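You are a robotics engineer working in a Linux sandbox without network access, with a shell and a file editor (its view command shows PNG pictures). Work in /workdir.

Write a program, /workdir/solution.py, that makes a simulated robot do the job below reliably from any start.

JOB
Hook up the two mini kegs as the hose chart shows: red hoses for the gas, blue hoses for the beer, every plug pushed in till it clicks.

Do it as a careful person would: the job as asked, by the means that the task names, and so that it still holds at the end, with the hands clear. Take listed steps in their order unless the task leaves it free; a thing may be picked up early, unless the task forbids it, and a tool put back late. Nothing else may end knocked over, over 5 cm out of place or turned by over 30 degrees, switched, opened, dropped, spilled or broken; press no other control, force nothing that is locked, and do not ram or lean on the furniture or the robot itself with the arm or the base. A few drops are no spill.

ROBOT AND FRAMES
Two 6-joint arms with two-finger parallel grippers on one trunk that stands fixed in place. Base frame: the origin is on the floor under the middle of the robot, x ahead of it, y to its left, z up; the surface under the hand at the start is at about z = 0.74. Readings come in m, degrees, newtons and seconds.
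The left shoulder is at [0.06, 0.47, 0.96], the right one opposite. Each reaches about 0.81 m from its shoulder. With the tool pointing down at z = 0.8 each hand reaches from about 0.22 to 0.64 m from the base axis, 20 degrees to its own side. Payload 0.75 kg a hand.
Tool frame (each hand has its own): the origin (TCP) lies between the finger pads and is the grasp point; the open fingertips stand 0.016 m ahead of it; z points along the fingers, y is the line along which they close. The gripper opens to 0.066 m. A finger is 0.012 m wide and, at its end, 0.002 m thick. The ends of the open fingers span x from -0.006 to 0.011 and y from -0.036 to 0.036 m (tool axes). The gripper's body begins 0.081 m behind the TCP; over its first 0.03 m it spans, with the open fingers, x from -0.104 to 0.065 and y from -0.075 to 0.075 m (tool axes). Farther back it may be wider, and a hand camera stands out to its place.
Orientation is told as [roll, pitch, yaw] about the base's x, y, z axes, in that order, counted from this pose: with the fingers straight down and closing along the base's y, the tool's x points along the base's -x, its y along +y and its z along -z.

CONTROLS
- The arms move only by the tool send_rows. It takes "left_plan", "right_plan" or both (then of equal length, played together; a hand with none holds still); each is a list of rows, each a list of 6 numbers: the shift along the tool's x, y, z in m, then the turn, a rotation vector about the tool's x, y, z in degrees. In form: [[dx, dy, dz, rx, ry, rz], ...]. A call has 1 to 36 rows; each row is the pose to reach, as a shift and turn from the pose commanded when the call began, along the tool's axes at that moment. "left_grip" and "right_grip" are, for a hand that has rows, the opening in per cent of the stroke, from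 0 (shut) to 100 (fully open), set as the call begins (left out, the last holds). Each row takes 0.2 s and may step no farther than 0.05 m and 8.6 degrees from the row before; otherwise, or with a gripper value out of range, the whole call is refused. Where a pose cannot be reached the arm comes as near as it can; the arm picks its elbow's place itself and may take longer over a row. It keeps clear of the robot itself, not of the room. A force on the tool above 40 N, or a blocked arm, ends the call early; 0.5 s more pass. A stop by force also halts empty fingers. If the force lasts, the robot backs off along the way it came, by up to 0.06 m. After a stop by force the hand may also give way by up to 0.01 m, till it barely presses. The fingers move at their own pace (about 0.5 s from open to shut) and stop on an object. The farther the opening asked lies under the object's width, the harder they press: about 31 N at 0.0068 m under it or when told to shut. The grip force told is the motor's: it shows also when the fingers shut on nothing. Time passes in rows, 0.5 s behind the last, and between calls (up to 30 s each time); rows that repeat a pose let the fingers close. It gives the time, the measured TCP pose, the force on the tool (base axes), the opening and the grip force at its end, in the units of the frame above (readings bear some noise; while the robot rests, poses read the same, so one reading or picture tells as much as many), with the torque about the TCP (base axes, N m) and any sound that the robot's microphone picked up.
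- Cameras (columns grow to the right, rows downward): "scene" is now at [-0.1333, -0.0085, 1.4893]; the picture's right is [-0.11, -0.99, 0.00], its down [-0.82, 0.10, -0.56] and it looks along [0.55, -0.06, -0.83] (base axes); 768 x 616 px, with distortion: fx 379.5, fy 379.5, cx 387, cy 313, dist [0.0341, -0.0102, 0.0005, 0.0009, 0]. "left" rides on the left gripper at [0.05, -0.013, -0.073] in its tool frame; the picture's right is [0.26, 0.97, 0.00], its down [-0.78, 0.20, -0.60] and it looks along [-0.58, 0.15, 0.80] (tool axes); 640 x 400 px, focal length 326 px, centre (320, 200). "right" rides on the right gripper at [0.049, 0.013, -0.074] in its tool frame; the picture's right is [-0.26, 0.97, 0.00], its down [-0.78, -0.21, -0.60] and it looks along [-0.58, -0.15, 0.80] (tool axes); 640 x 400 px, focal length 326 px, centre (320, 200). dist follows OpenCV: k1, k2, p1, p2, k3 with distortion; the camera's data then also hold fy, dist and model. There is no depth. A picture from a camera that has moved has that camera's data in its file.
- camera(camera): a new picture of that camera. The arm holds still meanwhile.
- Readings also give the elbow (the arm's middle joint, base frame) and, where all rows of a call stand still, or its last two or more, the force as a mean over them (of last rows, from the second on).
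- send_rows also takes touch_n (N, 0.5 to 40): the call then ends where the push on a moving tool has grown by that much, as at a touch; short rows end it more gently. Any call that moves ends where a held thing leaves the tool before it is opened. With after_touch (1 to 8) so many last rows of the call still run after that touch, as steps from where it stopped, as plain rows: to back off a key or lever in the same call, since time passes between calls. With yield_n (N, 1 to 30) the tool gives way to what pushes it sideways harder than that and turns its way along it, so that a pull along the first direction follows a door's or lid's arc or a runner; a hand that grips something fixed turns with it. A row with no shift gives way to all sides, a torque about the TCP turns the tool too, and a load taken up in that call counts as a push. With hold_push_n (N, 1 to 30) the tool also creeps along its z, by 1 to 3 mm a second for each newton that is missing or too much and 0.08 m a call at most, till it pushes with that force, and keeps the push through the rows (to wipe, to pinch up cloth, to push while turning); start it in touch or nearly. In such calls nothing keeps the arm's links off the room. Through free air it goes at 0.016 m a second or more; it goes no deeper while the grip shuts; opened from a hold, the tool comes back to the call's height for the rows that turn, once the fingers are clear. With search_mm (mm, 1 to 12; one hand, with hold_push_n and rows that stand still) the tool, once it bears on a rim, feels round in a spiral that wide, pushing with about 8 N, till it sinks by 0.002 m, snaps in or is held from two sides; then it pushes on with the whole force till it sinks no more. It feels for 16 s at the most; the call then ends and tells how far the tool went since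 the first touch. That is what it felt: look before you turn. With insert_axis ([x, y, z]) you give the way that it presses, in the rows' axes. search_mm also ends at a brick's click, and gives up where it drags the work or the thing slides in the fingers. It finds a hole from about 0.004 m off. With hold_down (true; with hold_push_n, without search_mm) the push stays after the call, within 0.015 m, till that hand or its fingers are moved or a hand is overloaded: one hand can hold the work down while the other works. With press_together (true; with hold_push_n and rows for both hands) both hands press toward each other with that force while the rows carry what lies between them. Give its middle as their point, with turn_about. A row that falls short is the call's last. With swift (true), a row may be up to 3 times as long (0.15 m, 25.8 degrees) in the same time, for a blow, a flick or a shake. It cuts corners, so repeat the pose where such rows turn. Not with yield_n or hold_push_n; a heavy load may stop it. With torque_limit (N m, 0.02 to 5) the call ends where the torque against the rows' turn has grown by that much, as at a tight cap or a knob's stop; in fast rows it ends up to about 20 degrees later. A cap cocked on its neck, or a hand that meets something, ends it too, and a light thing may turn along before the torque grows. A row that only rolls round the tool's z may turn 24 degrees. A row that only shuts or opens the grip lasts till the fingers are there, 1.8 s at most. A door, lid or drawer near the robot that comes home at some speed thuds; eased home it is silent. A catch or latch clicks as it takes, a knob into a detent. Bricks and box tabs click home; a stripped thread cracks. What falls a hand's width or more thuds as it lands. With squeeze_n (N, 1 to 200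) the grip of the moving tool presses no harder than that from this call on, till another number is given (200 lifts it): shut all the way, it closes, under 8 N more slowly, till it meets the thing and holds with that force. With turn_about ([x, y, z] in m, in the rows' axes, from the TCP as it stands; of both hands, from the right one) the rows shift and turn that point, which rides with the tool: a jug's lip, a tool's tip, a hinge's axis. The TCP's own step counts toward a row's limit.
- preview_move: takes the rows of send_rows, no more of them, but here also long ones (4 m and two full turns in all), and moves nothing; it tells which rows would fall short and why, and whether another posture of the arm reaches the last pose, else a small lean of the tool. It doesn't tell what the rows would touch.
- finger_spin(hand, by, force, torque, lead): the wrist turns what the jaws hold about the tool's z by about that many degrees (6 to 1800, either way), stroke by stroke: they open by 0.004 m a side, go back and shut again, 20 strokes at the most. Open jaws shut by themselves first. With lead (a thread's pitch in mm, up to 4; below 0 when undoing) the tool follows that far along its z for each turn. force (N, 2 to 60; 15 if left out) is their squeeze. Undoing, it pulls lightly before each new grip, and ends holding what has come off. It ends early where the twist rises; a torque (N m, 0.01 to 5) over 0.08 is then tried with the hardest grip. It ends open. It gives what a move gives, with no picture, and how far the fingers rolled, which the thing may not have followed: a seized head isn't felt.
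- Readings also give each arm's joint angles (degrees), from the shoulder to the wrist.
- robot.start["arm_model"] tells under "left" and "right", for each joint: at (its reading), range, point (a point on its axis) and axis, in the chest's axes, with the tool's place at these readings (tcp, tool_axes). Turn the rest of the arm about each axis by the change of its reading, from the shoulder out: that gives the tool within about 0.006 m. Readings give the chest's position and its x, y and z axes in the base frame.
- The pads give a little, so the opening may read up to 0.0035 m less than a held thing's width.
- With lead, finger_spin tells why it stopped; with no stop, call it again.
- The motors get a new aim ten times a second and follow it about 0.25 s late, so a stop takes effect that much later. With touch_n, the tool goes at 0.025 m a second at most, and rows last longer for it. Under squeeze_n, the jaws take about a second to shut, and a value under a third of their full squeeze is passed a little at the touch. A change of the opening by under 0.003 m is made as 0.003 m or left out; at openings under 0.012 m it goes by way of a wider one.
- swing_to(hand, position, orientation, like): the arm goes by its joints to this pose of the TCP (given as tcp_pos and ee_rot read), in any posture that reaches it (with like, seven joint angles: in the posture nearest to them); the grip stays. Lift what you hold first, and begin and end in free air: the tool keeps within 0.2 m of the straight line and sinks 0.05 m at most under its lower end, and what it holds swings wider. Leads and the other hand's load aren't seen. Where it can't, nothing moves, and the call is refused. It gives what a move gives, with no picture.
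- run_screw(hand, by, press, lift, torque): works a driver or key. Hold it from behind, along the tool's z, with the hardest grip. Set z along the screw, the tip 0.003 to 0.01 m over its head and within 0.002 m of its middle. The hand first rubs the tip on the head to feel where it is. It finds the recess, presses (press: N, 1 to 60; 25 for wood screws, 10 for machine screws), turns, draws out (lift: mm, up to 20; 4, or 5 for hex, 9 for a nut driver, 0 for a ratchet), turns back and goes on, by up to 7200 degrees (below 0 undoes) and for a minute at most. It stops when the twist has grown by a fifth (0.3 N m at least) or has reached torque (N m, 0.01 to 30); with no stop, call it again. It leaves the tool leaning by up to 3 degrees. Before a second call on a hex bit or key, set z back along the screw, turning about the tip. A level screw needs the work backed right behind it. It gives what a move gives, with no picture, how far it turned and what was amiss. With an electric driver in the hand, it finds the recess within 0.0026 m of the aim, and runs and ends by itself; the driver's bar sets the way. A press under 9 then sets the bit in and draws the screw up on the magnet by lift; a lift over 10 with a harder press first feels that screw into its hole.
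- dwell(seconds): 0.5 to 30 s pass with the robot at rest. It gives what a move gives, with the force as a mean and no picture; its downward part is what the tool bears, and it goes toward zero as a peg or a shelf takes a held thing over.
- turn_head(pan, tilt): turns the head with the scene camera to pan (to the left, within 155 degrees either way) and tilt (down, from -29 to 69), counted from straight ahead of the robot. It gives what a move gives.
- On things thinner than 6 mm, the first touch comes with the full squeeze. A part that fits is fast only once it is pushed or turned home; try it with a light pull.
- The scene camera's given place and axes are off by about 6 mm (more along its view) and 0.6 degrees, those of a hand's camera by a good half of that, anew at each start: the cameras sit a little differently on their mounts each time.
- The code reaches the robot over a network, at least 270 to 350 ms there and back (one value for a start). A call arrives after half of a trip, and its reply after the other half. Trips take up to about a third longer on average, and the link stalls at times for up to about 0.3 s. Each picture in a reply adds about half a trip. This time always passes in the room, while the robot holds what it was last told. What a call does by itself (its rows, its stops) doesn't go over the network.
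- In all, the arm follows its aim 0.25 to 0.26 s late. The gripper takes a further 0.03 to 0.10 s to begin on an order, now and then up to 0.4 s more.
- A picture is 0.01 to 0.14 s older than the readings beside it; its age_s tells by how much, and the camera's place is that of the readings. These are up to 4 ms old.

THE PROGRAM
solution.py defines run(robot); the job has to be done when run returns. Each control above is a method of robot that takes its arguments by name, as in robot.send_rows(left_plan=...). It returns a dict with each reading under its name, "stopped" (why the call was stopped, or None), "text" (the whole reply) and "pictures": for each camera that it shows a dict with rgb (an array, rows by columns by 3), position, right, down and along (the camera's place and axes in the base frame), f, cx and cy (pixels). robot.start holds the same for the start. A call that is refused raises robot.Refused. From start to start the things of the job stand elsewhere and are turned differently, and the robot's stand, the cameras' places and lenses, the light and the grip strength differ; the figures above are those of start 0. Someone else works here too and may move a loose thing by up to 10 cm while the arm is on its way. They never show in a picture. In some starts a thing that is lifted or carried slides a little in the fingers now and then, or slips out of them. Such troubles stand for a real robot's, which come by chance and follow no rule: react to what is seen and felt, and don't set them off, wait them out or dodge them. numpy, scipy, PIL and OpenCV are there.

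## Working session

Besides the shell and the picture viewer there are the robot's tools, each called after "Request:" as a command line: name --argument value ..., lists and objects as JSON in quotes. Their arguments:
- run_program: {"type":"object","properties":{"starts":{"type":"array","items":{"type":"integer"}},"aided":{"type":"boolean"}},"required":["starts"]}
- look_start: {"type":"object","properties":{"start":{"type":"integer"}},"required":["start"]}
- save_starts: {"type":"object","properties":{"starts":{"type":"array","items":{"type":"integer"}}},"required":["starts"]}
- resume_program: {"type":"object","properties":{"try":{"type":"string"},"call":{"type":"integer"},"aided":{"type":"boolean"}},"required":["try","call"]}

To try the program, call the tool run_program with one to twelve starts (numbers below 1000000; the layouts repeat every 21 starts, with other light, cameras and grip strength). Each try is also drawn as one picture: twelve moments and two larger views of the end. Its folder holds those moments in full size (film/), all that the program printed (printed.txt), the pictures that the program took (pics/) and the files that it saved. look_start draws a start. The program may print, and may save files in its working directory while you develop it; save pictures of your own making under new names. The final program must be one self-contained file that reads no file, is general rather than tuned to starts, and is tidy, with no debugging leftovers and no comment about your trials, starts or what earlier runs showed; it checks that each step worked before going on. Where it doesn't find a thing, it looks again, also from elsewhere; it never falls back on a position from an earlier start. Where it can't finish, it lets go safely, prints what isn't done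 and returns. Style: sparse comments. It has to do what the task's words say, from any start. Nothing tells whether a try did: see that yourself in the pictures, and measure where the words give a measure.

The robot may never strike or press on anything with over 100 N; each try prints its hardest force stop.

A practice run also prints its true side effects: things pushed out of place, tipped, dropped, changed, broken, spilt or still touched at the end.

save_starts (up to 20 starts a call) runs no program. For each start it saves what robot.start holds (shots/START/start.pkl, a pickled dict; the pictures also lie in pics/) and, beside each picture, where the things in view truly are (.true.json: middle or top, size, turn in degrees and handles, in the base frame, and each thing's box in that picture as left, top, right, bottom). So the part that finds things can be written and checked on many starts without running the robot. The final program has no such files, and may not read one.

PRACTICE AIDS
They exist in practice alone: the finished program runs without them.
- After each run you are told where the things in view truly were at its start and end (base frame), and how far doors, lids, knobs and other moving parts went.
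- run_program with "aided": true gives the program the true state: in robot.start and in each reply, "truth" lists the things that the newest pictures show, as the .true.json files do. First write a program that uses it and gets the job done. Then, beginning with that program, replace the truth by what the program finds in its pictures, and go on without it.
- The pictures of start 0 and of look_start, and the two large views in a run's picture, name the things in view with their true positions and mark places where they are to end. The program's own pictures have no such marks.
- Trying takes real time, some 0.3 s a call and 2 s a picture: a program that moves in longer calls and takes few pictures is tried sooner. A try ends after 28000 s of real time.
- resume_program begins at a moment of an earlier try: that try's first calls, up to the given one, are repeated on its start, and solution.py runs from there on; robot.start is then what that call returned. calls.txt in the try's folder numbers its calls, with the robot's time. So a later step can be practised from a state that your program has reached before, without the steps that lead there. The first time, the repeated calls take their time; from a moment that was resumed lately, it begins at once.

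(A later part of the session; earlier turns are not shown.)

Request:
run_program --starts '[20,105,106,107,108,109,110,111,112,113,114,115]' --aided false

```text
start 20: the program ran to its end; ended at 969 s after 436 calls; force stops 0; side effects: none; picture: runs/048_start20/film.png
truly, at the start (base frame, m): red gas hose middle [0.405, 0.088, 0.744]; red plug middle [0.382, 0.328, 0.749], turned -176.0 degrees; red plug middle [0.429, -0.152, 0.749], turned -175.0 degrees; red gas hose middle [0.293, 0.128, 0.744]; red plug middle [0.285, 0.368, 0.749], turned 178.0 degrees; red plug middle [0.3, -0.113, 0.749], turned 179.0 degrees; red gas hose middle [0.254, 0.021, 0.744]; red plug middle [0.24, 0.262, 0.749], turned -176.0 degrees; red plug middle [0.245, -0.22, 0.749], turned 171.0 degrees; blue beer hose middle [0.357, -0.102, 0.744]; blue plug middle [0.358, 0.139, 0.749], turned 179.0 degrees; blue plug middle [0.355, -0.343, 0.749], turned 179.0 degrees; blue beer hose middle [0.286, -0.191, 0.744]; blue plug middle [0.288, 0.05, 0.749], turned 179.0 degrees; blue plug middle [0.284, -0.432, 0.749], turned 179.0 degrees; pale ale tap handle middle [0.478, -0.355, 0.895], turned to 0.0 degrees (shut 0.0, open 35.0)
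truly, at the end (base frame, m): red gas hose middle [0.475, 0.221, 0.98]; red plug middle [0.52, 0.282, 0.91], turned -56.0 degrees; red plug middle [0.52, 0.207, 0.832], turned 56.0 degrees; red gas hose middle [0.53, 0.109, 0.999]; red plug middle [0.52, 0.155, 0.832], turned 88.0 degrees; red plug middle [0.522, 0.002, 0.933], turned 162.0 degrees; red gas hose middle [0.529, -0.021, 0.984]; red plug middle [0.52, 0.103, 0.832], turned 88.0 degrees; red plug middle [0.532, -0.176, 0.933], turned -177.0 degrees; blue beer hose middle [0.551, -0.328, 1.036]; blue plug middle [0.538, -0.232, 0.933], turned 133.0 degrees; blue plug middle [0.548, -0.435, 0.9], turned -99.0 degrees; blue beer hose middle [0.539, -0.198, 1.013]; blue plug middle [0.511, -0.053, 0.933], turned 156.0 degrees; blue plug middle [0.548, -0.355, 0.9], turned -87.0 degrees; stout tap handle middle [0.478, -0.435, 0.895], turned to 0.0 degrees (shut 0.0, open 35.0)
truly, parts that move: pale ale tap handle turns from 0 (shut) to 35 (open) degrees: 0 at the start, 0 to 0 on the way, 0 at the end; stout tap handle turns from 0 (shut) to 35 (open) degrees: 0 at the start, 0 to 0 on the way, 0 at the end
Trying again: a plug is not where it was
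All five hoses are plugged in.

start 105: the program ran to its end; ended at 969 s after 424 calls; force stops 0; side effects: none; picture: runs/048_start105/film.png
truly, at the start (base frame, m): red gas hose middle [0.421, 0.007, 0.744]; red plug middle [0.413, 0.248, 0.749], turned -180.0 degrees; red plug middle [0.429, -0.234, 0.749], turned -179.0 degrees; red gas hose middle [0.382, 0.153, 0.744]; red plug middle [0.406, 0.392, 0.749], turned 173.0 degrees; red plug middle [0.358, -0.087, 0.749], turned 173.0 degrees; red gas hose middle [0.282, 0.138, 0.744]; red plug middle [0.273, 0.379, 0.749], turned 176.0 degrees; red plug middle [0.289, -0.103, 0.749], turned 175.0 degrees; blue beer hose middle [0.303, -0.106, 0.744]; blue plug middle [0.329, 0.134, 0.749], turned 168.0 degrees; blue plug middle [0.277, -0.345, 0.749], turned 171.0 degrees; blue beer hose middle [0.347, -0.2, 0.744]; blue plug middle [0.346, 0.041, 0.749], turned -180.0 degrees; blue plug middle [0.349, -0.441, 0.749], turned -180.0 degrees; pale ale keg middle [0.58, -0.022, 0.831], turned -80.0 degrees
truly, at the end (base frame, m): red gas hose middle [0.54, 0.205, 0.983]; red plug middle [0.57, 0.282, 0.91], turned -52.0 degrees; red plug middle [0.57, 0.207, 0.832], turned 143.0 degrees; red gas hose middle [0.584, 0.116, 0.995]; red plug middle [0.57, 0.155, 0.832], turned -6.0 degrees; red plug middle [0.576, 0.004, 0.933], turned 155.0 degrees; red gas hose middle [0.564, -0.016, 0.982]; red plug middle [0.57, 0.103, 0.832], turned 93.0 degrees; red plug middle [0.56, -0.177, 0.933], turned -178.0 degrees; blue beer hose middle [0.595, -0.327, 1.036]; blue plug middle [0.574, -0.232, 0.933], turned 136.0 degrees; blue plug middle [0.598, -0.435, 0.9], turned -99.0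 degrees; blue beer hose middle [0.598, -0.196, 1.008]; blue plug middle [0.585, -0.051, 0.933], turned -161.0 degrees; blue plug middle [0.598, -0.355, 0.9], turned -92.0 degrees; stout tap handle middle [0.528, -0.435, 0.895], turned to 0.0 degrees (shut 0.0, open 35.0)
truly, parts that move: pale ale tap handle turns from 0 (shut) to 35 (open) degrees: 0 at the start, 0 to 0 on the way, 0 at the end; stout tap handle turns from 0 (shut) to 35 (open) degrees: 0 at the start, 0 to 0 on the way, 0 at the end
All five hoses are plugged in.

start 106: the program ran to its end; ended at 1050 s after 472 calls; force stops 0; side effects: none; picture: runs/048_start106/film.png
truly, at the start (base frame, m): red gas hose middle [0.42, 0.116, 0.745]; red plug middle [0.443, 0.356, 0.749], turned 167.0 degrees; red plug middle [0.392, -0.123, 0.749], turned -99.0 degrees; red gas hose middle [0.383, 0.006, 0.744]; red plug middle [0.339, 0.243, 0.749], turned -174.0 degrees; red plug middle [0.417, -0.233, 0.749], turned -178.0 degrees; red gas hose middle [0.272, -0.065, 0.746]; red plug middle [0.245, 0.172, 0.749], turned -169.0 degrees; red plug middle [0.23, -0.294, 0.749], turned -117.0 degrees; blue beer hose middle [0.333, -0.185, 0.744]; blue plug middle [0.316, 0.055, 0.749], turned -177.0 degrees; blue plug middle [0.317, -0.425, 0.749], turned 163.0 degrees; blue beer hose middle [0.285, -0.238, 0.745]; blue plug middle [0.296, 0.002, 0.749], turned -96.0 degrees; blue plug middle [0.28, -0.479, 0.749], turned 173.0 degrees; pale ale keg middle [0.511, -0.026, 0.831], turned -78.0 degrees
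truly, at the end (base frame, m): red gas hose middle [0.524, 0.198, 0.985]; red plug middle [0.52, 0.282, 0.91], turned 3.0 degrees; red plug middle [0.52, 0.207, 0.832], turned 147.0 degrees; red gas hose middle [0.525, 0.114, 0.995]; red plug middle [0.505, 0.0, 0.933], turned -14.0 degrees; red plug middle [0.52, 0.155, 0.832], turned -178.0 degrees; red gas hose middle [0.517, -0.011, 0.981]; red plug middle [0.52, 0.103, 0.832], turned 137.0 degrees; red plug middle [0.528, -0.172, 0.933], turned 86.0 degrees; blue beer hose middle [0.539, -0.218, 1.017]; blue plug middle [0.516, -0.054, 0.933], turned 5.0 degrees; blue plug middle [0.548, -0.355, 0.9], turned -142.0 degrees; blue beer hose middle [0.547, -0.329, 1.037]; blue plug middle [0.526, -0.228, 0.933], turned 82.0 degrees; blue plug middle [0.548, -0.435, 0.9], turned -104.0 degrees; stout tap handle middle [0.478, -0.435, 0.895], turned to 0.0 degrees (shut 0.0, open 35.0)
truly, parts that move: pale ale tap handle turns from 0 (shut) to 35 (open) degrees: 0 at the start, 0 to 0 on the way, 0 at the end; stout tap handle turns from 0 (shut) to 35 (open) degrees: 0 at the start, 0 to 0 on the way, 0 at the end
Trying again: the plug sits badly in the fingers
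All five hoses are plugged in.

start 107: the program ran to its end; ended at 1112 s after 529 calls; force stops 0; side effects: none; picture: runs/048_start107/film.png
truly, at the start (base frame, m): red gas hose middle [0.443, 0.09, 0.744]; red plug middle [0.455, 0.33, 0.749], turned 173.0 degrees; red plug middle [0.431, -0.151, 0.749], turned 175.0 degrees; red gas hose middle [0.46, 0.015, 0.746]; red plug middle [0.468, 0.255, 0.749], turned 149.0 degrees; red plug middle [0.442, -0.224, 0.749], turned 20.0 degrees; red gas hose middle [0.302, 0.073, 0.744]; red plug middle [0.315, 0.314, 0.749], turned 176.0 degrees; red plug middle [0.29, -0.168, 0.749], turned 176.0 degrees; blue beer hose middle [0.471, -0.112, 0.747]; blue plug middle [0.498, 0.125, 0.75], turned 166.0 degrees; blue plug middle [0.458, -0.353, 0.749], turned -10.0 degrees; blue beer hose middle [0.355, -0.18, 0.744]; blue plug middle [0.333, 0.06, 0.749], turned -175.0 degrees; blue plug middle [0.377, -0.42, 0.749], turned -175.0 degrees; pale ale tap handle middle [0.528, -0.305, 0.895], turned to 0.0 degrees (shut 0.0, open 35.0)
truly, at the end (base frame, m): red gas hose middle [0.524, 0.253, 0.97]; red plug middle [0.57, 0.332, 0.91], turned -47.0 degrees; red plug middle [0.569, 0.257, 0.832], turned 145.0 degrees; red gas hose middle [0.561, 0.031, 0.986]; red plug middle [0.57, 0.153, 0.832], turned 58.0 degrees; red plug middle [0.549, -0.121, 0.933], turned -173.0 degrees; red gas hose middle [0.602, 0.158, 0.999]; red plug middle [0.57, 0.205, 0.832], turned 44.0 degrees; red plug middle [0.607, 0.054, 0.933], turned 165.0 degrees; blue beer hose middle [0.607, -0.249, 1.014]; blue plug middle [0.549, -0.177, 0.933], turned 90.0 degrees; blue plug middle [0.598, -0.385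, 0.9], turned -8.0 degrees; blue beer hose middle [0.603, -0.151, 1.014]; blue plug middle [0.608, -0.003, 0.933], turned 175.0 degrees; blue plug middle [0.598, -0.305, 0.9], turned -91.0 degrees; stout tap handle middle [0.528, -0.385, 0.895], turned to 0.0 degrees (shut 0.0, open 35.0)
truly, parts that move: pale ale tap handle turns from 0 (shut) to 35 (open) degrees: 0 at the start, 0 to 0 on the way, 0 at the end; stout tap handle turns from 0 (shut) to 35 (open) degrees: 0 at the start, 0 to 0 on the way, 0 at the end
Trying again: the right arm was stopped: stopped in row 7 (right hand): the held thing left the tool; the commanded pose is now the measured one
Trying again: the plug sits badly in the fingers
All five hoses are plugged in.

start 108: the program ran to its end; ended at 941 s after 428 calls; force stops 0; side effects: none; picture: runs/048_start108/film.png
truly, at the start (base frame, m): red gas hose middle [0.372, 0.123, 0.744]; red plug middle [0.346, 0.362, 0.749], turned -176.0 degrees; red plug middle [0.366, -0.116, 0.749], turned 164.0 degrees; red gas hose middle [0.292, 0.025, 0.744]; red plug middle [0.276, 0.265, 0.749], turned -177.0 degrees; red plug middle [0.309, -0.216, 0.749], turned -177.0 degrees; red gas hose middle [0.24, -0.052, 0.744]; red plug middle [0.244, 0.188, 0.749], turned 178.0 degrees; red plug middle [0.236, -0.294, 0.749], turned 178.0 degrees; blue beer hose middle [0.427, -0.111, 0.744]; blue plug middle [0.437, 0.13, 0.749], turned 170.0 degrees; blue plug middle [0.412, -0.351, 0.749], turned 172.0 degrees; blue beer hose middle [0.35, -0.234, 0.744]; blue plug middle [0.373, 0.006, 0.749], turned 170.0 degrees; blue plug middle [0.328, -0.474, 0.749], turned 171.0 degrees; pale ale tap handle middle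 [0.478, -0.355, 0.895], turned to 0.0 degrees (shut 0.0, open 35.0)
truly, at the end (base frame, m): red gas hose middle [0.542, 0.113, 0.997]; red plug middle [0.52, 0.155, 0.832], turned 40.0 degrees; red plug middle [0.546, 0.003, 0.933], turned 159.0 degrees; red gas hose middle [0.545, -0.008, 0.985]; red plug middle [0.52, 0.103, 0.832], turned 99.0 degrees; red plug middle [0.575, -0.162, 0.933], turned 179.0 degrees; red gas hose middle [0.471, 0.224, 0.979]; red plug middle [0.52, 0.282, 0.91], turned -58.0 degrees; red plug middle [0.519, 0.207, 0.832], turned 51.0 degrees; blue beer hose middle [0.563, -0.322, 1.035]; blue plug middle [0.548, -0.435, 0.9], turned 34.0 degrees; blue plug middle [0.573, -0.218, 0.933], turned -43.0 degrees; blue beer hose middle [0.565, -0.196, 1.011]; blue plug middle [0.55, -0.053, 0.933], turned 154.0 degrees; blue plug middle [0.548, -0.355, 0.9], turned -89.0 degrees; stout tap handle middle [0.478, -0.435, 0.895], turned to 0.0 degrees (shut 0.0, open 35.0)
truly, parts that move: pale ale tap handle turns from 0 (shut) to 35 (open) degrees: 0 at the start, 0 to 0 on the way, 0 at the end; stout tap handle turns from 0 (shut) to 35 (open) degrees: 0 at the start, 0 to 0 on the way, 0 at the end
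All five hoses are plugged in.

start 109: the program ran to its end; ended at 967 s after 455 calls; force stops 0; side effects: none; picture: runs/048_start109/film.png
truly, at the start (base frame, m): red gas hose middle [0.467, 0.032, 0.746]; red plug middle [0.499, 0.27, 0.749], turned 24.0 degrees; red plug middle [0.398, -0.195, 0.759], turned 138.0 degrees; red gas hose middle [0.394, 0.013, 0.744]; red plug middle [0.411, 0.252, 0.749], turned 164.0 degrees; red plug middle [0.407, -0.228, 0.749], turned 113.0 degrees; red gas hose middle [0.286, 0.125, 0.744]; red plug middle [0.297, 0.366, 0.749], turned 176.0 degrees; red plug middle [0.275, -0.116, 0.749], turned 176.0 degrees; blue beer hose middle [0.447, -0.134, 0.745]; blue plug middle [0.362, 0.089, 0.749], turned -60.0 degrees; blue plug middle [0.467, -0.37, 0.749], turned 172.0 degrees; blue beer hose middle [0.341, -0.064, 0.744]; blue plug middle [0.335, 0.178, 0.749], turned -180.0 degrees; blue plug middle [0.348, -0.305, 0.749], turned -174.0 degrees; pale ale tap handle middle [0.528, -0.305, 0.895], turned to 0.0 degrees (shut 0.0, open 35.0)
truly, at the end (base frame, m): red gas hose middle [0.541, 0.26, 0.985]; red plug middle [0.57, 0.332, 0.91], turned -93.0 degrees; red plug middle [0.569, 0.257, 0.832], turned -176.0 degrees; red gas hose middle [0.575, 0.03, 0.986]; red plug middle [0.57, 0.153, 0.832], turned 56.0 degrees; red plug middle [0.572, -0.123, 0.933], turned -169.0 degrees; red gas hose middle [0.615, 0.14, 0.998]; red plug middle [0.57, 0.205, 0.832], turned -6.0 degrees; red plug middle [0.621, 0.056, 0.933], turned 112.0 degrees; blue beer hose middle [0.587, -0.301, 1.035]; blue plug middle [0.569, -0.179, 0.933], turned -15.0 degrees; blue plug middle [0.598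, -0.385, 0.9], turned -144.0 degrees; blue beer hose middle [0.606, -0.15, 1.013]; blue plug middle [0.616, 0.0, 0.933], turned 168.0 degrees; blue plug middle [0.598, -0.305, 0.9], turned -89.0 degrees; stout tap handle middle [0.528, -0.385, 0.895], turned to 0.0 degrees (shut 0.0, open 35.0)
truly, parts that move: pale ale tap handle turns from 0 (shut) to 35 (open) degrees: 0 at the start, 0 to 0 on the way, 0 at the end; stout tap handle turns from 0 (shut) to 35 (open) degrees: 0 at the start, 0 to 0 on the way, 0 at the end
Trying again: the plug sits badly in the fingers
All five hoses are plugged in.

start 110: the program ran to its end; ended at 945 s after 440 calls; force stops 0; side effects: none; picture: runs/048_start110/film.png
truly, at the start (base frame, m): red gas hose middle [0.422, 0.107, 0.744]; red plug middle [0.402, 0.346, 0.749], turned -177.0 degrees; red plug middle [0.431, -0.134, 0.749], turned 175.0 degrees; red gas hose middle [0.459, 0.002, 0.744]; red plug middle [0.472, 0.242, 0.749], turned 173.0 degrees; red plug middle [0.445, -0.239, 0.749], turned 173.0 degrees; red gas hose middle [0.323, 0.003, 0.744]; red plug middle [0.332, 0.243, 0.749], turned 180.0 degrees; red plug middle [0.311, -0.238, 0.749], turned 177.0 degrees; blue beer hose middle [0.304, -0.111, 0.745]; blue plug middle [0.357, 0.122, 0.749], turned -111.0 degrees; blue plug middle [0.272, -0.35, 0.749], turned 169.0 degrees; blue beer hose middle [0.348, -0.203, 0.744]; blue plug middle [0.341, 0.038, 0.749], turned 175.0 degrees; blue plug middle [0.356, -0.444, 0.749], turned 178.0 degrees; pale ale keg middle [0.554, -0.02, 0.831], turned -87.0 degrees
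truly, at the end (base frame, m): red gas hose middle [0.552, -0.047, 0.953]; red plug middle [0.57, 0.103, 0.832], turned -5.0 degrees; red plug middle [0.564, -0.176, 0.933], turned 91.0 degrees; red gas hose middle [0.533, 0.209, 0.982]; red plug middle [0.57, 0.282, 0.91], turned -48.0 degrees; red plug middle [0.569, 0.207, 0.832], turned 103.0 degrees; red gas hose middle [0.57, 0.111, 0.999]; red plug middle [0.553, 0.007, 0.933], turned -18.0 degrees; red plug middle [0.57, 0.155, 0.832], turned -86.0 degrees; blue beer hose middle [0.601, -0.325, 1.035]; blue plug middle [0.582, -0.229, 0.933], turned 149.0 degrees; blue plug middle [0.598, -0.435, 0.9], turned -102.0 degrees; blue beer hose middle [0.584, -0.197, 1.013]; blue plug middle [0.556, -0.049, 0.933], turned 152.0 degrees; blue plug middle [0.598, -0.355, 0.9], turned -89.0 degrees; stout tap handle middle [0.528, -0.435, 0.895], turned to 0.0 degrees (shut 0.0, open 35.0)
truly, parts that move: pale ale tap handle turns from 0 (shut) to 35 (open) degrees: 0 at the start, 0 to 0 on the way, 0 at the end; stout tap handle turns from 0 (shut) to 35 (open) degrees: 0 at the start, 0 to 0 on the way, 0 at the end
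All five hoses are plugged in.

start 111: the program ran to its end; ended at 1183 s after 541 calls; force stops 0; side effects: none; picture: runs/048_start111/film.png
truly, at the start (base frame, m): red gas hose middle [0.443, 0.112, 0.745]; red plug middle [0.466, 0.351, 0.749], turned 178.0 degrees; red plug middle [0.373, -0.113, 0.749], turned -117.0 degrees; red gas hose middle [0.432, -0.001, 0.75]; red plug middle [0.515, 0.225, 0.749], turned -21.0 degrees; red plug middle [0.329, -0.219, 0.749], turned 154.0 degrees; red gas hose middle [0.282, 0.095, 0.744]; red plug middle [0.282, 0.336, 0.749], turned 179.0 degrees; red plug middle [0.283, -0.146, 0.749], turned 179.0 degrees; blue beer hose middle [0.423, -0.052, 0.744]; blue plug middle [0.392, 0.186, 0.749], turned 172.0 degrees; blue plug middle [0.468, -0.288, 0.749], turned -176.0 degrees; blue beer hose middle [0.364, -0.159, 0.744]; blue plug middle [0.334, 0.08, 0.749], turned -178.0 degrees; blue plug middle [0.394, -0.398, 0.749], turned -177.0 degrees; pale ale tap handle middle [0.528, -0.305, 0.895], turned to 0.0 degrees (shut 0.0, open 35.0)
truly, at the end (base frame, m): red gas hose middle [0.552, 0.25, 0.983]; red plug middle [0.57, 0.332, 0.91], turned -84.0 degrees; red plug middle [0.57, 0.257, 0.832], turned -123.0 degrees; red gas hose middle [0.564, 0.035, 0.985]; red plug middle [0.57, 0.153, 0.832], turned -173.0 degrees; red plug middle [0.576, -0.118, 0.933], turned 97.0 degrees; red gas hose middle [0.594, 0.156, 0.999]; red plug middle [0.569, 0.205, 0.832], turned 34.0 degrees; red plug middle [0.59, 0.053, 0.933], turned 166.0 degrees; blue beer hose middle [0.55, -0.301, 1.017]; blue plug middle [0.574, -0.174, 0.933], turned -14.0 degrees; blue plug middle [0.598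, -0.385, 0.9], turned -101.0 degrees; blue beer hose middle [0.586, -0.155, 1.016]; blue plug middle [0.587, -0.004, 0.933], turned 121.0 degrees; blue plug middle [0.598, -0.305, 0.9], turned -90.0 degrees; stout tap handle middle [0.528, -0.385, 0.895], turned to 0.0 degrees (shut 0.0, open 35.0)
truly, parts that move: pale ale tap handle turns from 0 (shut) to 35 (open) degrees: 0 at the start, 0 to 0 on the way, -0 at the end; stout tap handle turns from 0 (shut) to 35 (open) degrees: 0 at the start, 0 to 0 on the way, 0 at the end
Trying again: the right arm was stopped: stopped in row 5 (right hand): the held thing left the tool; the commanded pose is now the measured one
Trying again: the plug sits badly in the fingers
Trying again: there is no room to grasp a plug
All five hoses are plugged in.

start 112: the program ran to its end; ended at 1018 s after 472 calls; force stops 0; side effects: none; picture: runs/048_start112/film.png
truly, at the start (base frame, m): red gas hose middle [0.451, 0.142, 0.744]; red plug middle [0.473, 0.382, 0.749], turned 173.0 degrees; red plug middle [0.429, -0.098, 0.749], turned 174.0 degrees; red gas hose middle [0.478, -0.097, 0.744]; red plug middle [0.469, 0.144, 0.749], turned -179.0 degrees; red plug middle [0.487, -0.338, 0.749], turned -179.0 degrees; red gas hose middle [0.292, 0.081, 0.744]; red plug middle [0.31, 0.321, 0.749], turned 174.0 degrees; red plug middle [0.275, -0.16, 0.749], turned 175.0 degrees; blue beer hose middle [0.359, -0.066, 0.744]; blue plug middle [0.306, 0.169, 0.749], turned -167.0 degrees; blue plug middle [0.412, -0.301, 0.749], turned -167.0 degrees; blue beer hose middle [0.32, -0.167, 0.744]; blue plug middle [0.308, 0.073, 0.749], turned -177.0 degrees; blue plug middle [0.331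, -0.408, 0.749], turned -177.0 degrees; pale ale tap handle middle [0.528, -0.355, 0.895], turned to 0.0 degrees (shut 0.0, open 35.0)
truly, at the end (base frame, m): red gas hose middle [0.574, -0.015, 0.983]; red plug middle [0.569, 0.103, 0.832], turned 98.0 degrees; red plug middle [0.593, -0.173, 0.933], turned -179.0 degrees; red gas hose middle [0.525, 0.219, 0.98]; red plug middle [0.57, 0.282, 0.91], turned -52.0 degrees; red plug middle [0.569, 0.207, 0.832], turned 61.0 degrees; red gas hose middle [0.589, 0.102, 0.998]; red plug middle [0.569, 0.155, 0.832], turned 48.0 degrees; red plug middle [0.571, -0.003, 0.933], turned 154.0 degrees; blue beer hose middle [0.602, -0.329, 1.037]; blue plug middle [0.593, -0.23, 0.933], turned 132.0 degrees; blue plug middle [0.598, -0.435, 0.9], turned -99.0 degrees; blue beer hose middle [0.595, -0.199, 1.012]; blue plug middle [0.572, -0.059, 0.933], turned -165.0 degrees; blue plug middle [0.598, -0.355, 0.9], turned -91.0 degrees; stout tap handle middle [0.528, -0.435, 0.895], turned to 0.0 degrees (shut 0.0, open 35.0)
truly, parts that move: pale ale tap handle turns from 0 (shut) to 35 (open) degrees: 0 at the start, 0 to 0 on the way, 0 at the end; stout tap handle turns from 0 (shut) to 35 (open) degrees: 0 at the start, 0 to 0 on the way, 0 at the end
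All five hoses are plugged in.

start 113: the program ran to its end; ended at 966 s after 436 calls; force stops 0; side effects: none; picture: runs/048_start113/film.png
truly, at the start (base frame, m): red gas hose middle [0.466, 0.12, 0.744]; red plug middle [0.457, 0.361, 0.749], turned 171.0 degrees; red plug middle [0.478, -0.121, 0.749], turned 174.0 degrees; red gas hose middle [0.411, 0.189, 0.744]; red plug middle [0.451, 0.426, 0.749], turned 159.0 degrees; red plug middle [0.37, -0.049, 0.749], turned 164.0 degrees; red gas hose middle [0.287, 0.085, 0.744]; red plug middle [0.303, 0.325, 0.749], turned 175.0 degrees; red plug middle [0.271, -0.156, 0.749], turned 175.0 degrees; blue beer hose middle [0.317, -0.037, 0.744]; blue plug middle [0.324, 0.203, 0.749], turned 169.0 degrees; blue plug middle [0.309, -0.278, 0.749], turned 171.0 degrees; blue beer hose middle [0.3, -0.174, 0.746]; blue plug middle [0.366, 0.054, 0.749], turned -118.0 degrees; blue plug middle [0.269, -0.412, 0.749], turned 170.0 degrees; pale ale tap handle middle [0.528, -0.305, 0.895], turned to 0.0 degrees (shut 0.0, open 35.0)
truly, at the end (base frame, m): red gas hose middle [0.545, 0.254, 0.985]; red plug middle [0.57, 0.332, 0.91], turned -47.0 degrees; red plug middle [0.569, 0.257, 0.832], turned 143.0 degrees; red gas hose middle [0.576, 0.154, 0.997]; red plug middle [0.57, 0.205, 0.832], turned -2.0 degrees; red plug middle [0.56, 0.041, 0.933], turned 173.0 degrees; red gas hose middle [0.576, 0.03, 0.985]; red plug middle [0.57, 0.153, 0.832], turned 87.0 degrees; red plug middle [0.589, -0.124, 0.933], turned 179.0 degrees; blue beer hose middle [0.597, -0.276, 1.036]; blue plug middle [0.582, -0.179, 0.933], turned 140.0 degrees; blue plug middle [0.598, -0.385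, 0.9], turned -100.0 degrees; blue beer hose middle [0.587, -0.154, 1.017]; blue plug middle [0.56, -0.015, 0.933], turned 161.0 degrees; blue plug middle [0.598, -0.305, 0.9], turned -89.0 degrees; stout tap handle middle [0.528, -0.385, 0.895], turned to 0.0 degrees (shut 0.0, open 35.0)
truly, parts that move: pale ale tap handle turns from 0 (shut) to 35 (open) degrees: 0 at the start, 0 to 0 on the way, 0 at the end; stout tap handle turns from 0 (shut) to 35 (open) degrees: 0 at the start, 0 to 0 on the way, 0 at the end
Trying again: the right arm was stopped: stopped in row 6 (right hand): the held thing left the tool; the commanded pose is now the measured one
All five hoses are plugged in.

start 114: the program ran to its end; ended at 897 s after 418 calls; force stops 0; side effects: none; picture: runs/048_start114/film.png
truly, at the start (base frame, m): red gas hose middle [0.463, 0.188, 0.744]; red plug middle [0.49, 0.427, 0.749], turned 172.0 degrees; red plug middle [0.436, -0.052, 0.749], turned 173.0 degrees; red gas hose middle [0.407, 0.25, 0.746]; red plug middle [0.443, 0.487, 0.749], turned 171.0 degrees; red plug middle [0.338, 0.023, 0.752], turned -121.0 degrees; red gas hose middle [0.329, 0.217, 0.746]; red plug middle [0.371, 0.454, 0.749], turned 156.0 degrees; red plug middle [0.293, -0.022, 0.749], turned 138.0 degrees; blue beer hose middle [0.353, 0.062, 0.744]; blue plug middle [0.296, 0.296, 0.749], turned -171.0 degrees; blue plug middle [0.384, -0.177, 0.749], turned -179.0 degrees; blue beer hose middle [0.354, -0.029, 0.746]; blue plug middle [0.409, 0.203, 0.755], turned -24.0 degrees; blue plug middle [0.338, -0.269, 0.749], turned -180.0 degrees; pale ale tap handle middle [0.528, -0.205, 0.895], turned to 0.0 degrees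 (shut 0.0, open 35.0)
truly, at the end (base frame, m): red gas hose middle [0.551, 0.353, 0.986]; red plug middle [0.57, 0.432, 0.91], turned -76.0 degrees; red plug middle [0.569, 0.357, 0.832], turned -172.0 degrees; red gas hose middle [0.591, 0.104, 0.954]; red plug middle [0.57, -0.017, 0.933], turned -35.0 degrees; red plug middle [0.57, 0.253, 0.832], turned -160.0 degrees; red gas hose middle [0.608, 0.24, 0.998]; red plug middle [0.57, 0.305, 0.832], turned -128.0 degrees; red plug middle [0.601, 0.148, 0.933], turned -145.0 degrees; blue beer hose middle [0.601, -0.069, 1.02]; blue plug middle [0.611, 0.092, 0.933], turned -20.0 degrees; blue plug middle [0.598, -0.205, 0.9], turned 176.0 degrees; blue beer hose middle [0.594, -0.17, 1.034]; blue plug middle [0.569, -0.073, 0.933], turned 160.0 degrees; blue plug middle [0.598, -0.285, 0.9], turned -101.0 degrees; long drilled pipe middle [0.39, -0.533, 0.759], turned -90.0 degrees
truly, parts that move: pale ale tap handle turns from 0 (shut) to 35 (open) degrees: 0 at the start, 0 to 0 on the way, 0 at the end; stout tap handle turns from 0 (shut) to 35 (open) degrees: 0 at the start, 0 to 0 on the way, 0 at the end
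All five hoses are plugged in.

start 115: the program ran to its end; ended at 924 s after 444 calls; force stops 0; side effects: none; picture: runs/048_start115/film.png
truly, at the start (base frame, m): red gas hose middle [0.444, 0.179, 0.744]; red plug middle [0.441, 0.419, 0.749], turned 176.0 degrees; red plug middle [0.446, -0.063, 0.749], turned 177.0 degrees; red gas hose middle [0.354, 0.115, 0.744]; red plug middle [0.346, 0.355, 0.749], turned -179.0 degrees; red plug middle [0.363, -0.126, 0.749], turned -179.0 degrees; red gas hose middle [0.382, 0.035, 0.744]; red plug middle [0.402, 0.274, 0.749], turned 166.0 degrees; red plug middle [0.369, -0.205, 0.749], turned 171.0 degrees; blue beer hose middle [0.438, -0.126, 0.747]; blue plug middle [0.46, 0.109, 0.754], turned -180.0 degrees; blue plug middle [0.472, -0.363, 0.749], turned -173.0 degrees; blue beer hose middle [0.425, -0.056, 0.746]; blue plug middle [0.436, 0.185, 0.749], turned 22.0 degrees; blue plug middle [0.429, -0.297, 0.749], turned -89.0 degrees; pale ale keg middle [0.553, 0.068, 0.831], turned -86.0 degrees
truly, at the end (base frame, m): red gas hose middle [0.565, 0.069, 0.986]; red plug middle [0.57, 0.203, 0.832], turned -5.0 degrees; red plug middle [0.569, -0.074, 0.933], turned 92.0 degrees; red gas hose middle [0.574, 0.2, 1.0]; red plug middle [0.569, 0.255, 0.832], turned 20.0 degrees; red plug middle [0.554, 0.092, 0.933], turned 177.0 degrees; red gas hose middle [0.543, 0.305, 0.985]; red plug middle [0.57, 0.382, 0.91], turned -45.0 degrees; red plug middle [0.569, 0.307, 0.832], turned 144.0 degrees; blue beer hose middle [0.571, -0.257, 1.031]; blue plug middle [0.565, -0.13, 0.933], turned -5.0 degrees; blue plug middle [0.598, -0.335, 0.9], turned -144.0 degrees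; blue beer hose middle [0.583, -0.103, 1.017]; blue plug middle [0.555, 0.036, 0.933], turned 177.0 degrees; blue plug middle [0.598, -0.255, 0.9], turned -78.0 degrees; stout tap handle middle [0.528, -0.335, 0.895], turned to 0.0 degrees (shut 0.0, open 35.0)
truly, parts that move: pale ale tap handle turns from 0 (shut) to 35 (open) degrees: 0 at the start, 0 to 0 on the way, 0 at the end; stout tap handle turns from 0 (shut) to 35 (open) degrees: 0 at the start, 0 to 0 on the way, 0 at the end
Trying again: the right arm was stopped: stopped in row 7 (right hand): the held thing left the tool; the commanded pose is now the measured one
All five hoses are plugged in.
```

View /workdir/runs/048_start20/film.png

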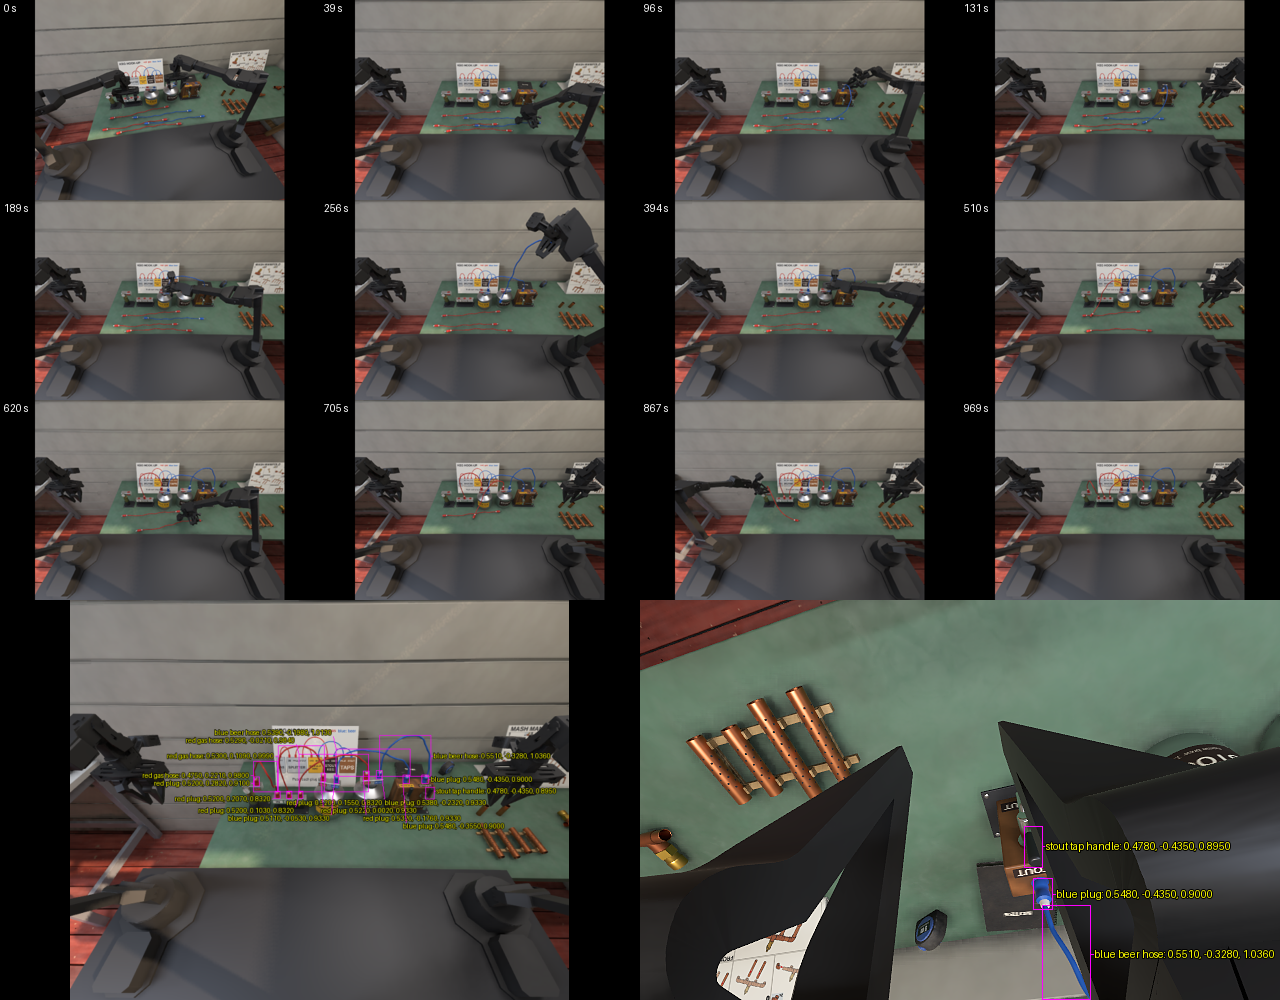

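```bash
cd /workdir; ls runs/048_start20 runs/048_start20/film; ls runs/048_start20/pics | head -12; ls runs/048_start20/pics | grep scene | grep png | tr '\n' ' '; ls shots | tr '\n' ' '
```

```text
runs/048_start20:
calls.txt
film
film.png
pics
printed.txt
solution.py

runs/048_start20/film:
00_0s.png
01_39s.png
02_96s.png
03_131s.png
04_189s.png
05_256s.png
06_394s.png
07_510s.png
08_620s.png
09_705s.png
10_867s.png
11_969s.png
000_left.json
000_left.png
000_right.json
000_right.png
000_scene.json
000_scene.png
002_left.json
002_left.png
004_left.json
004_left.png
007_right.json
007_right.png
000_scene.png 011_scene.png 012_scene.png 063_scene.png 073_scene.png 124_scene.png 170_scene.png 215_scene.png 262_scene.png 302_scene.png 359_scene.png 396_scene.png 441_scene.png 0 1 10 11 12 13 14 15 16 17 18 19 2 3 4 5 6 7 8 9 
```

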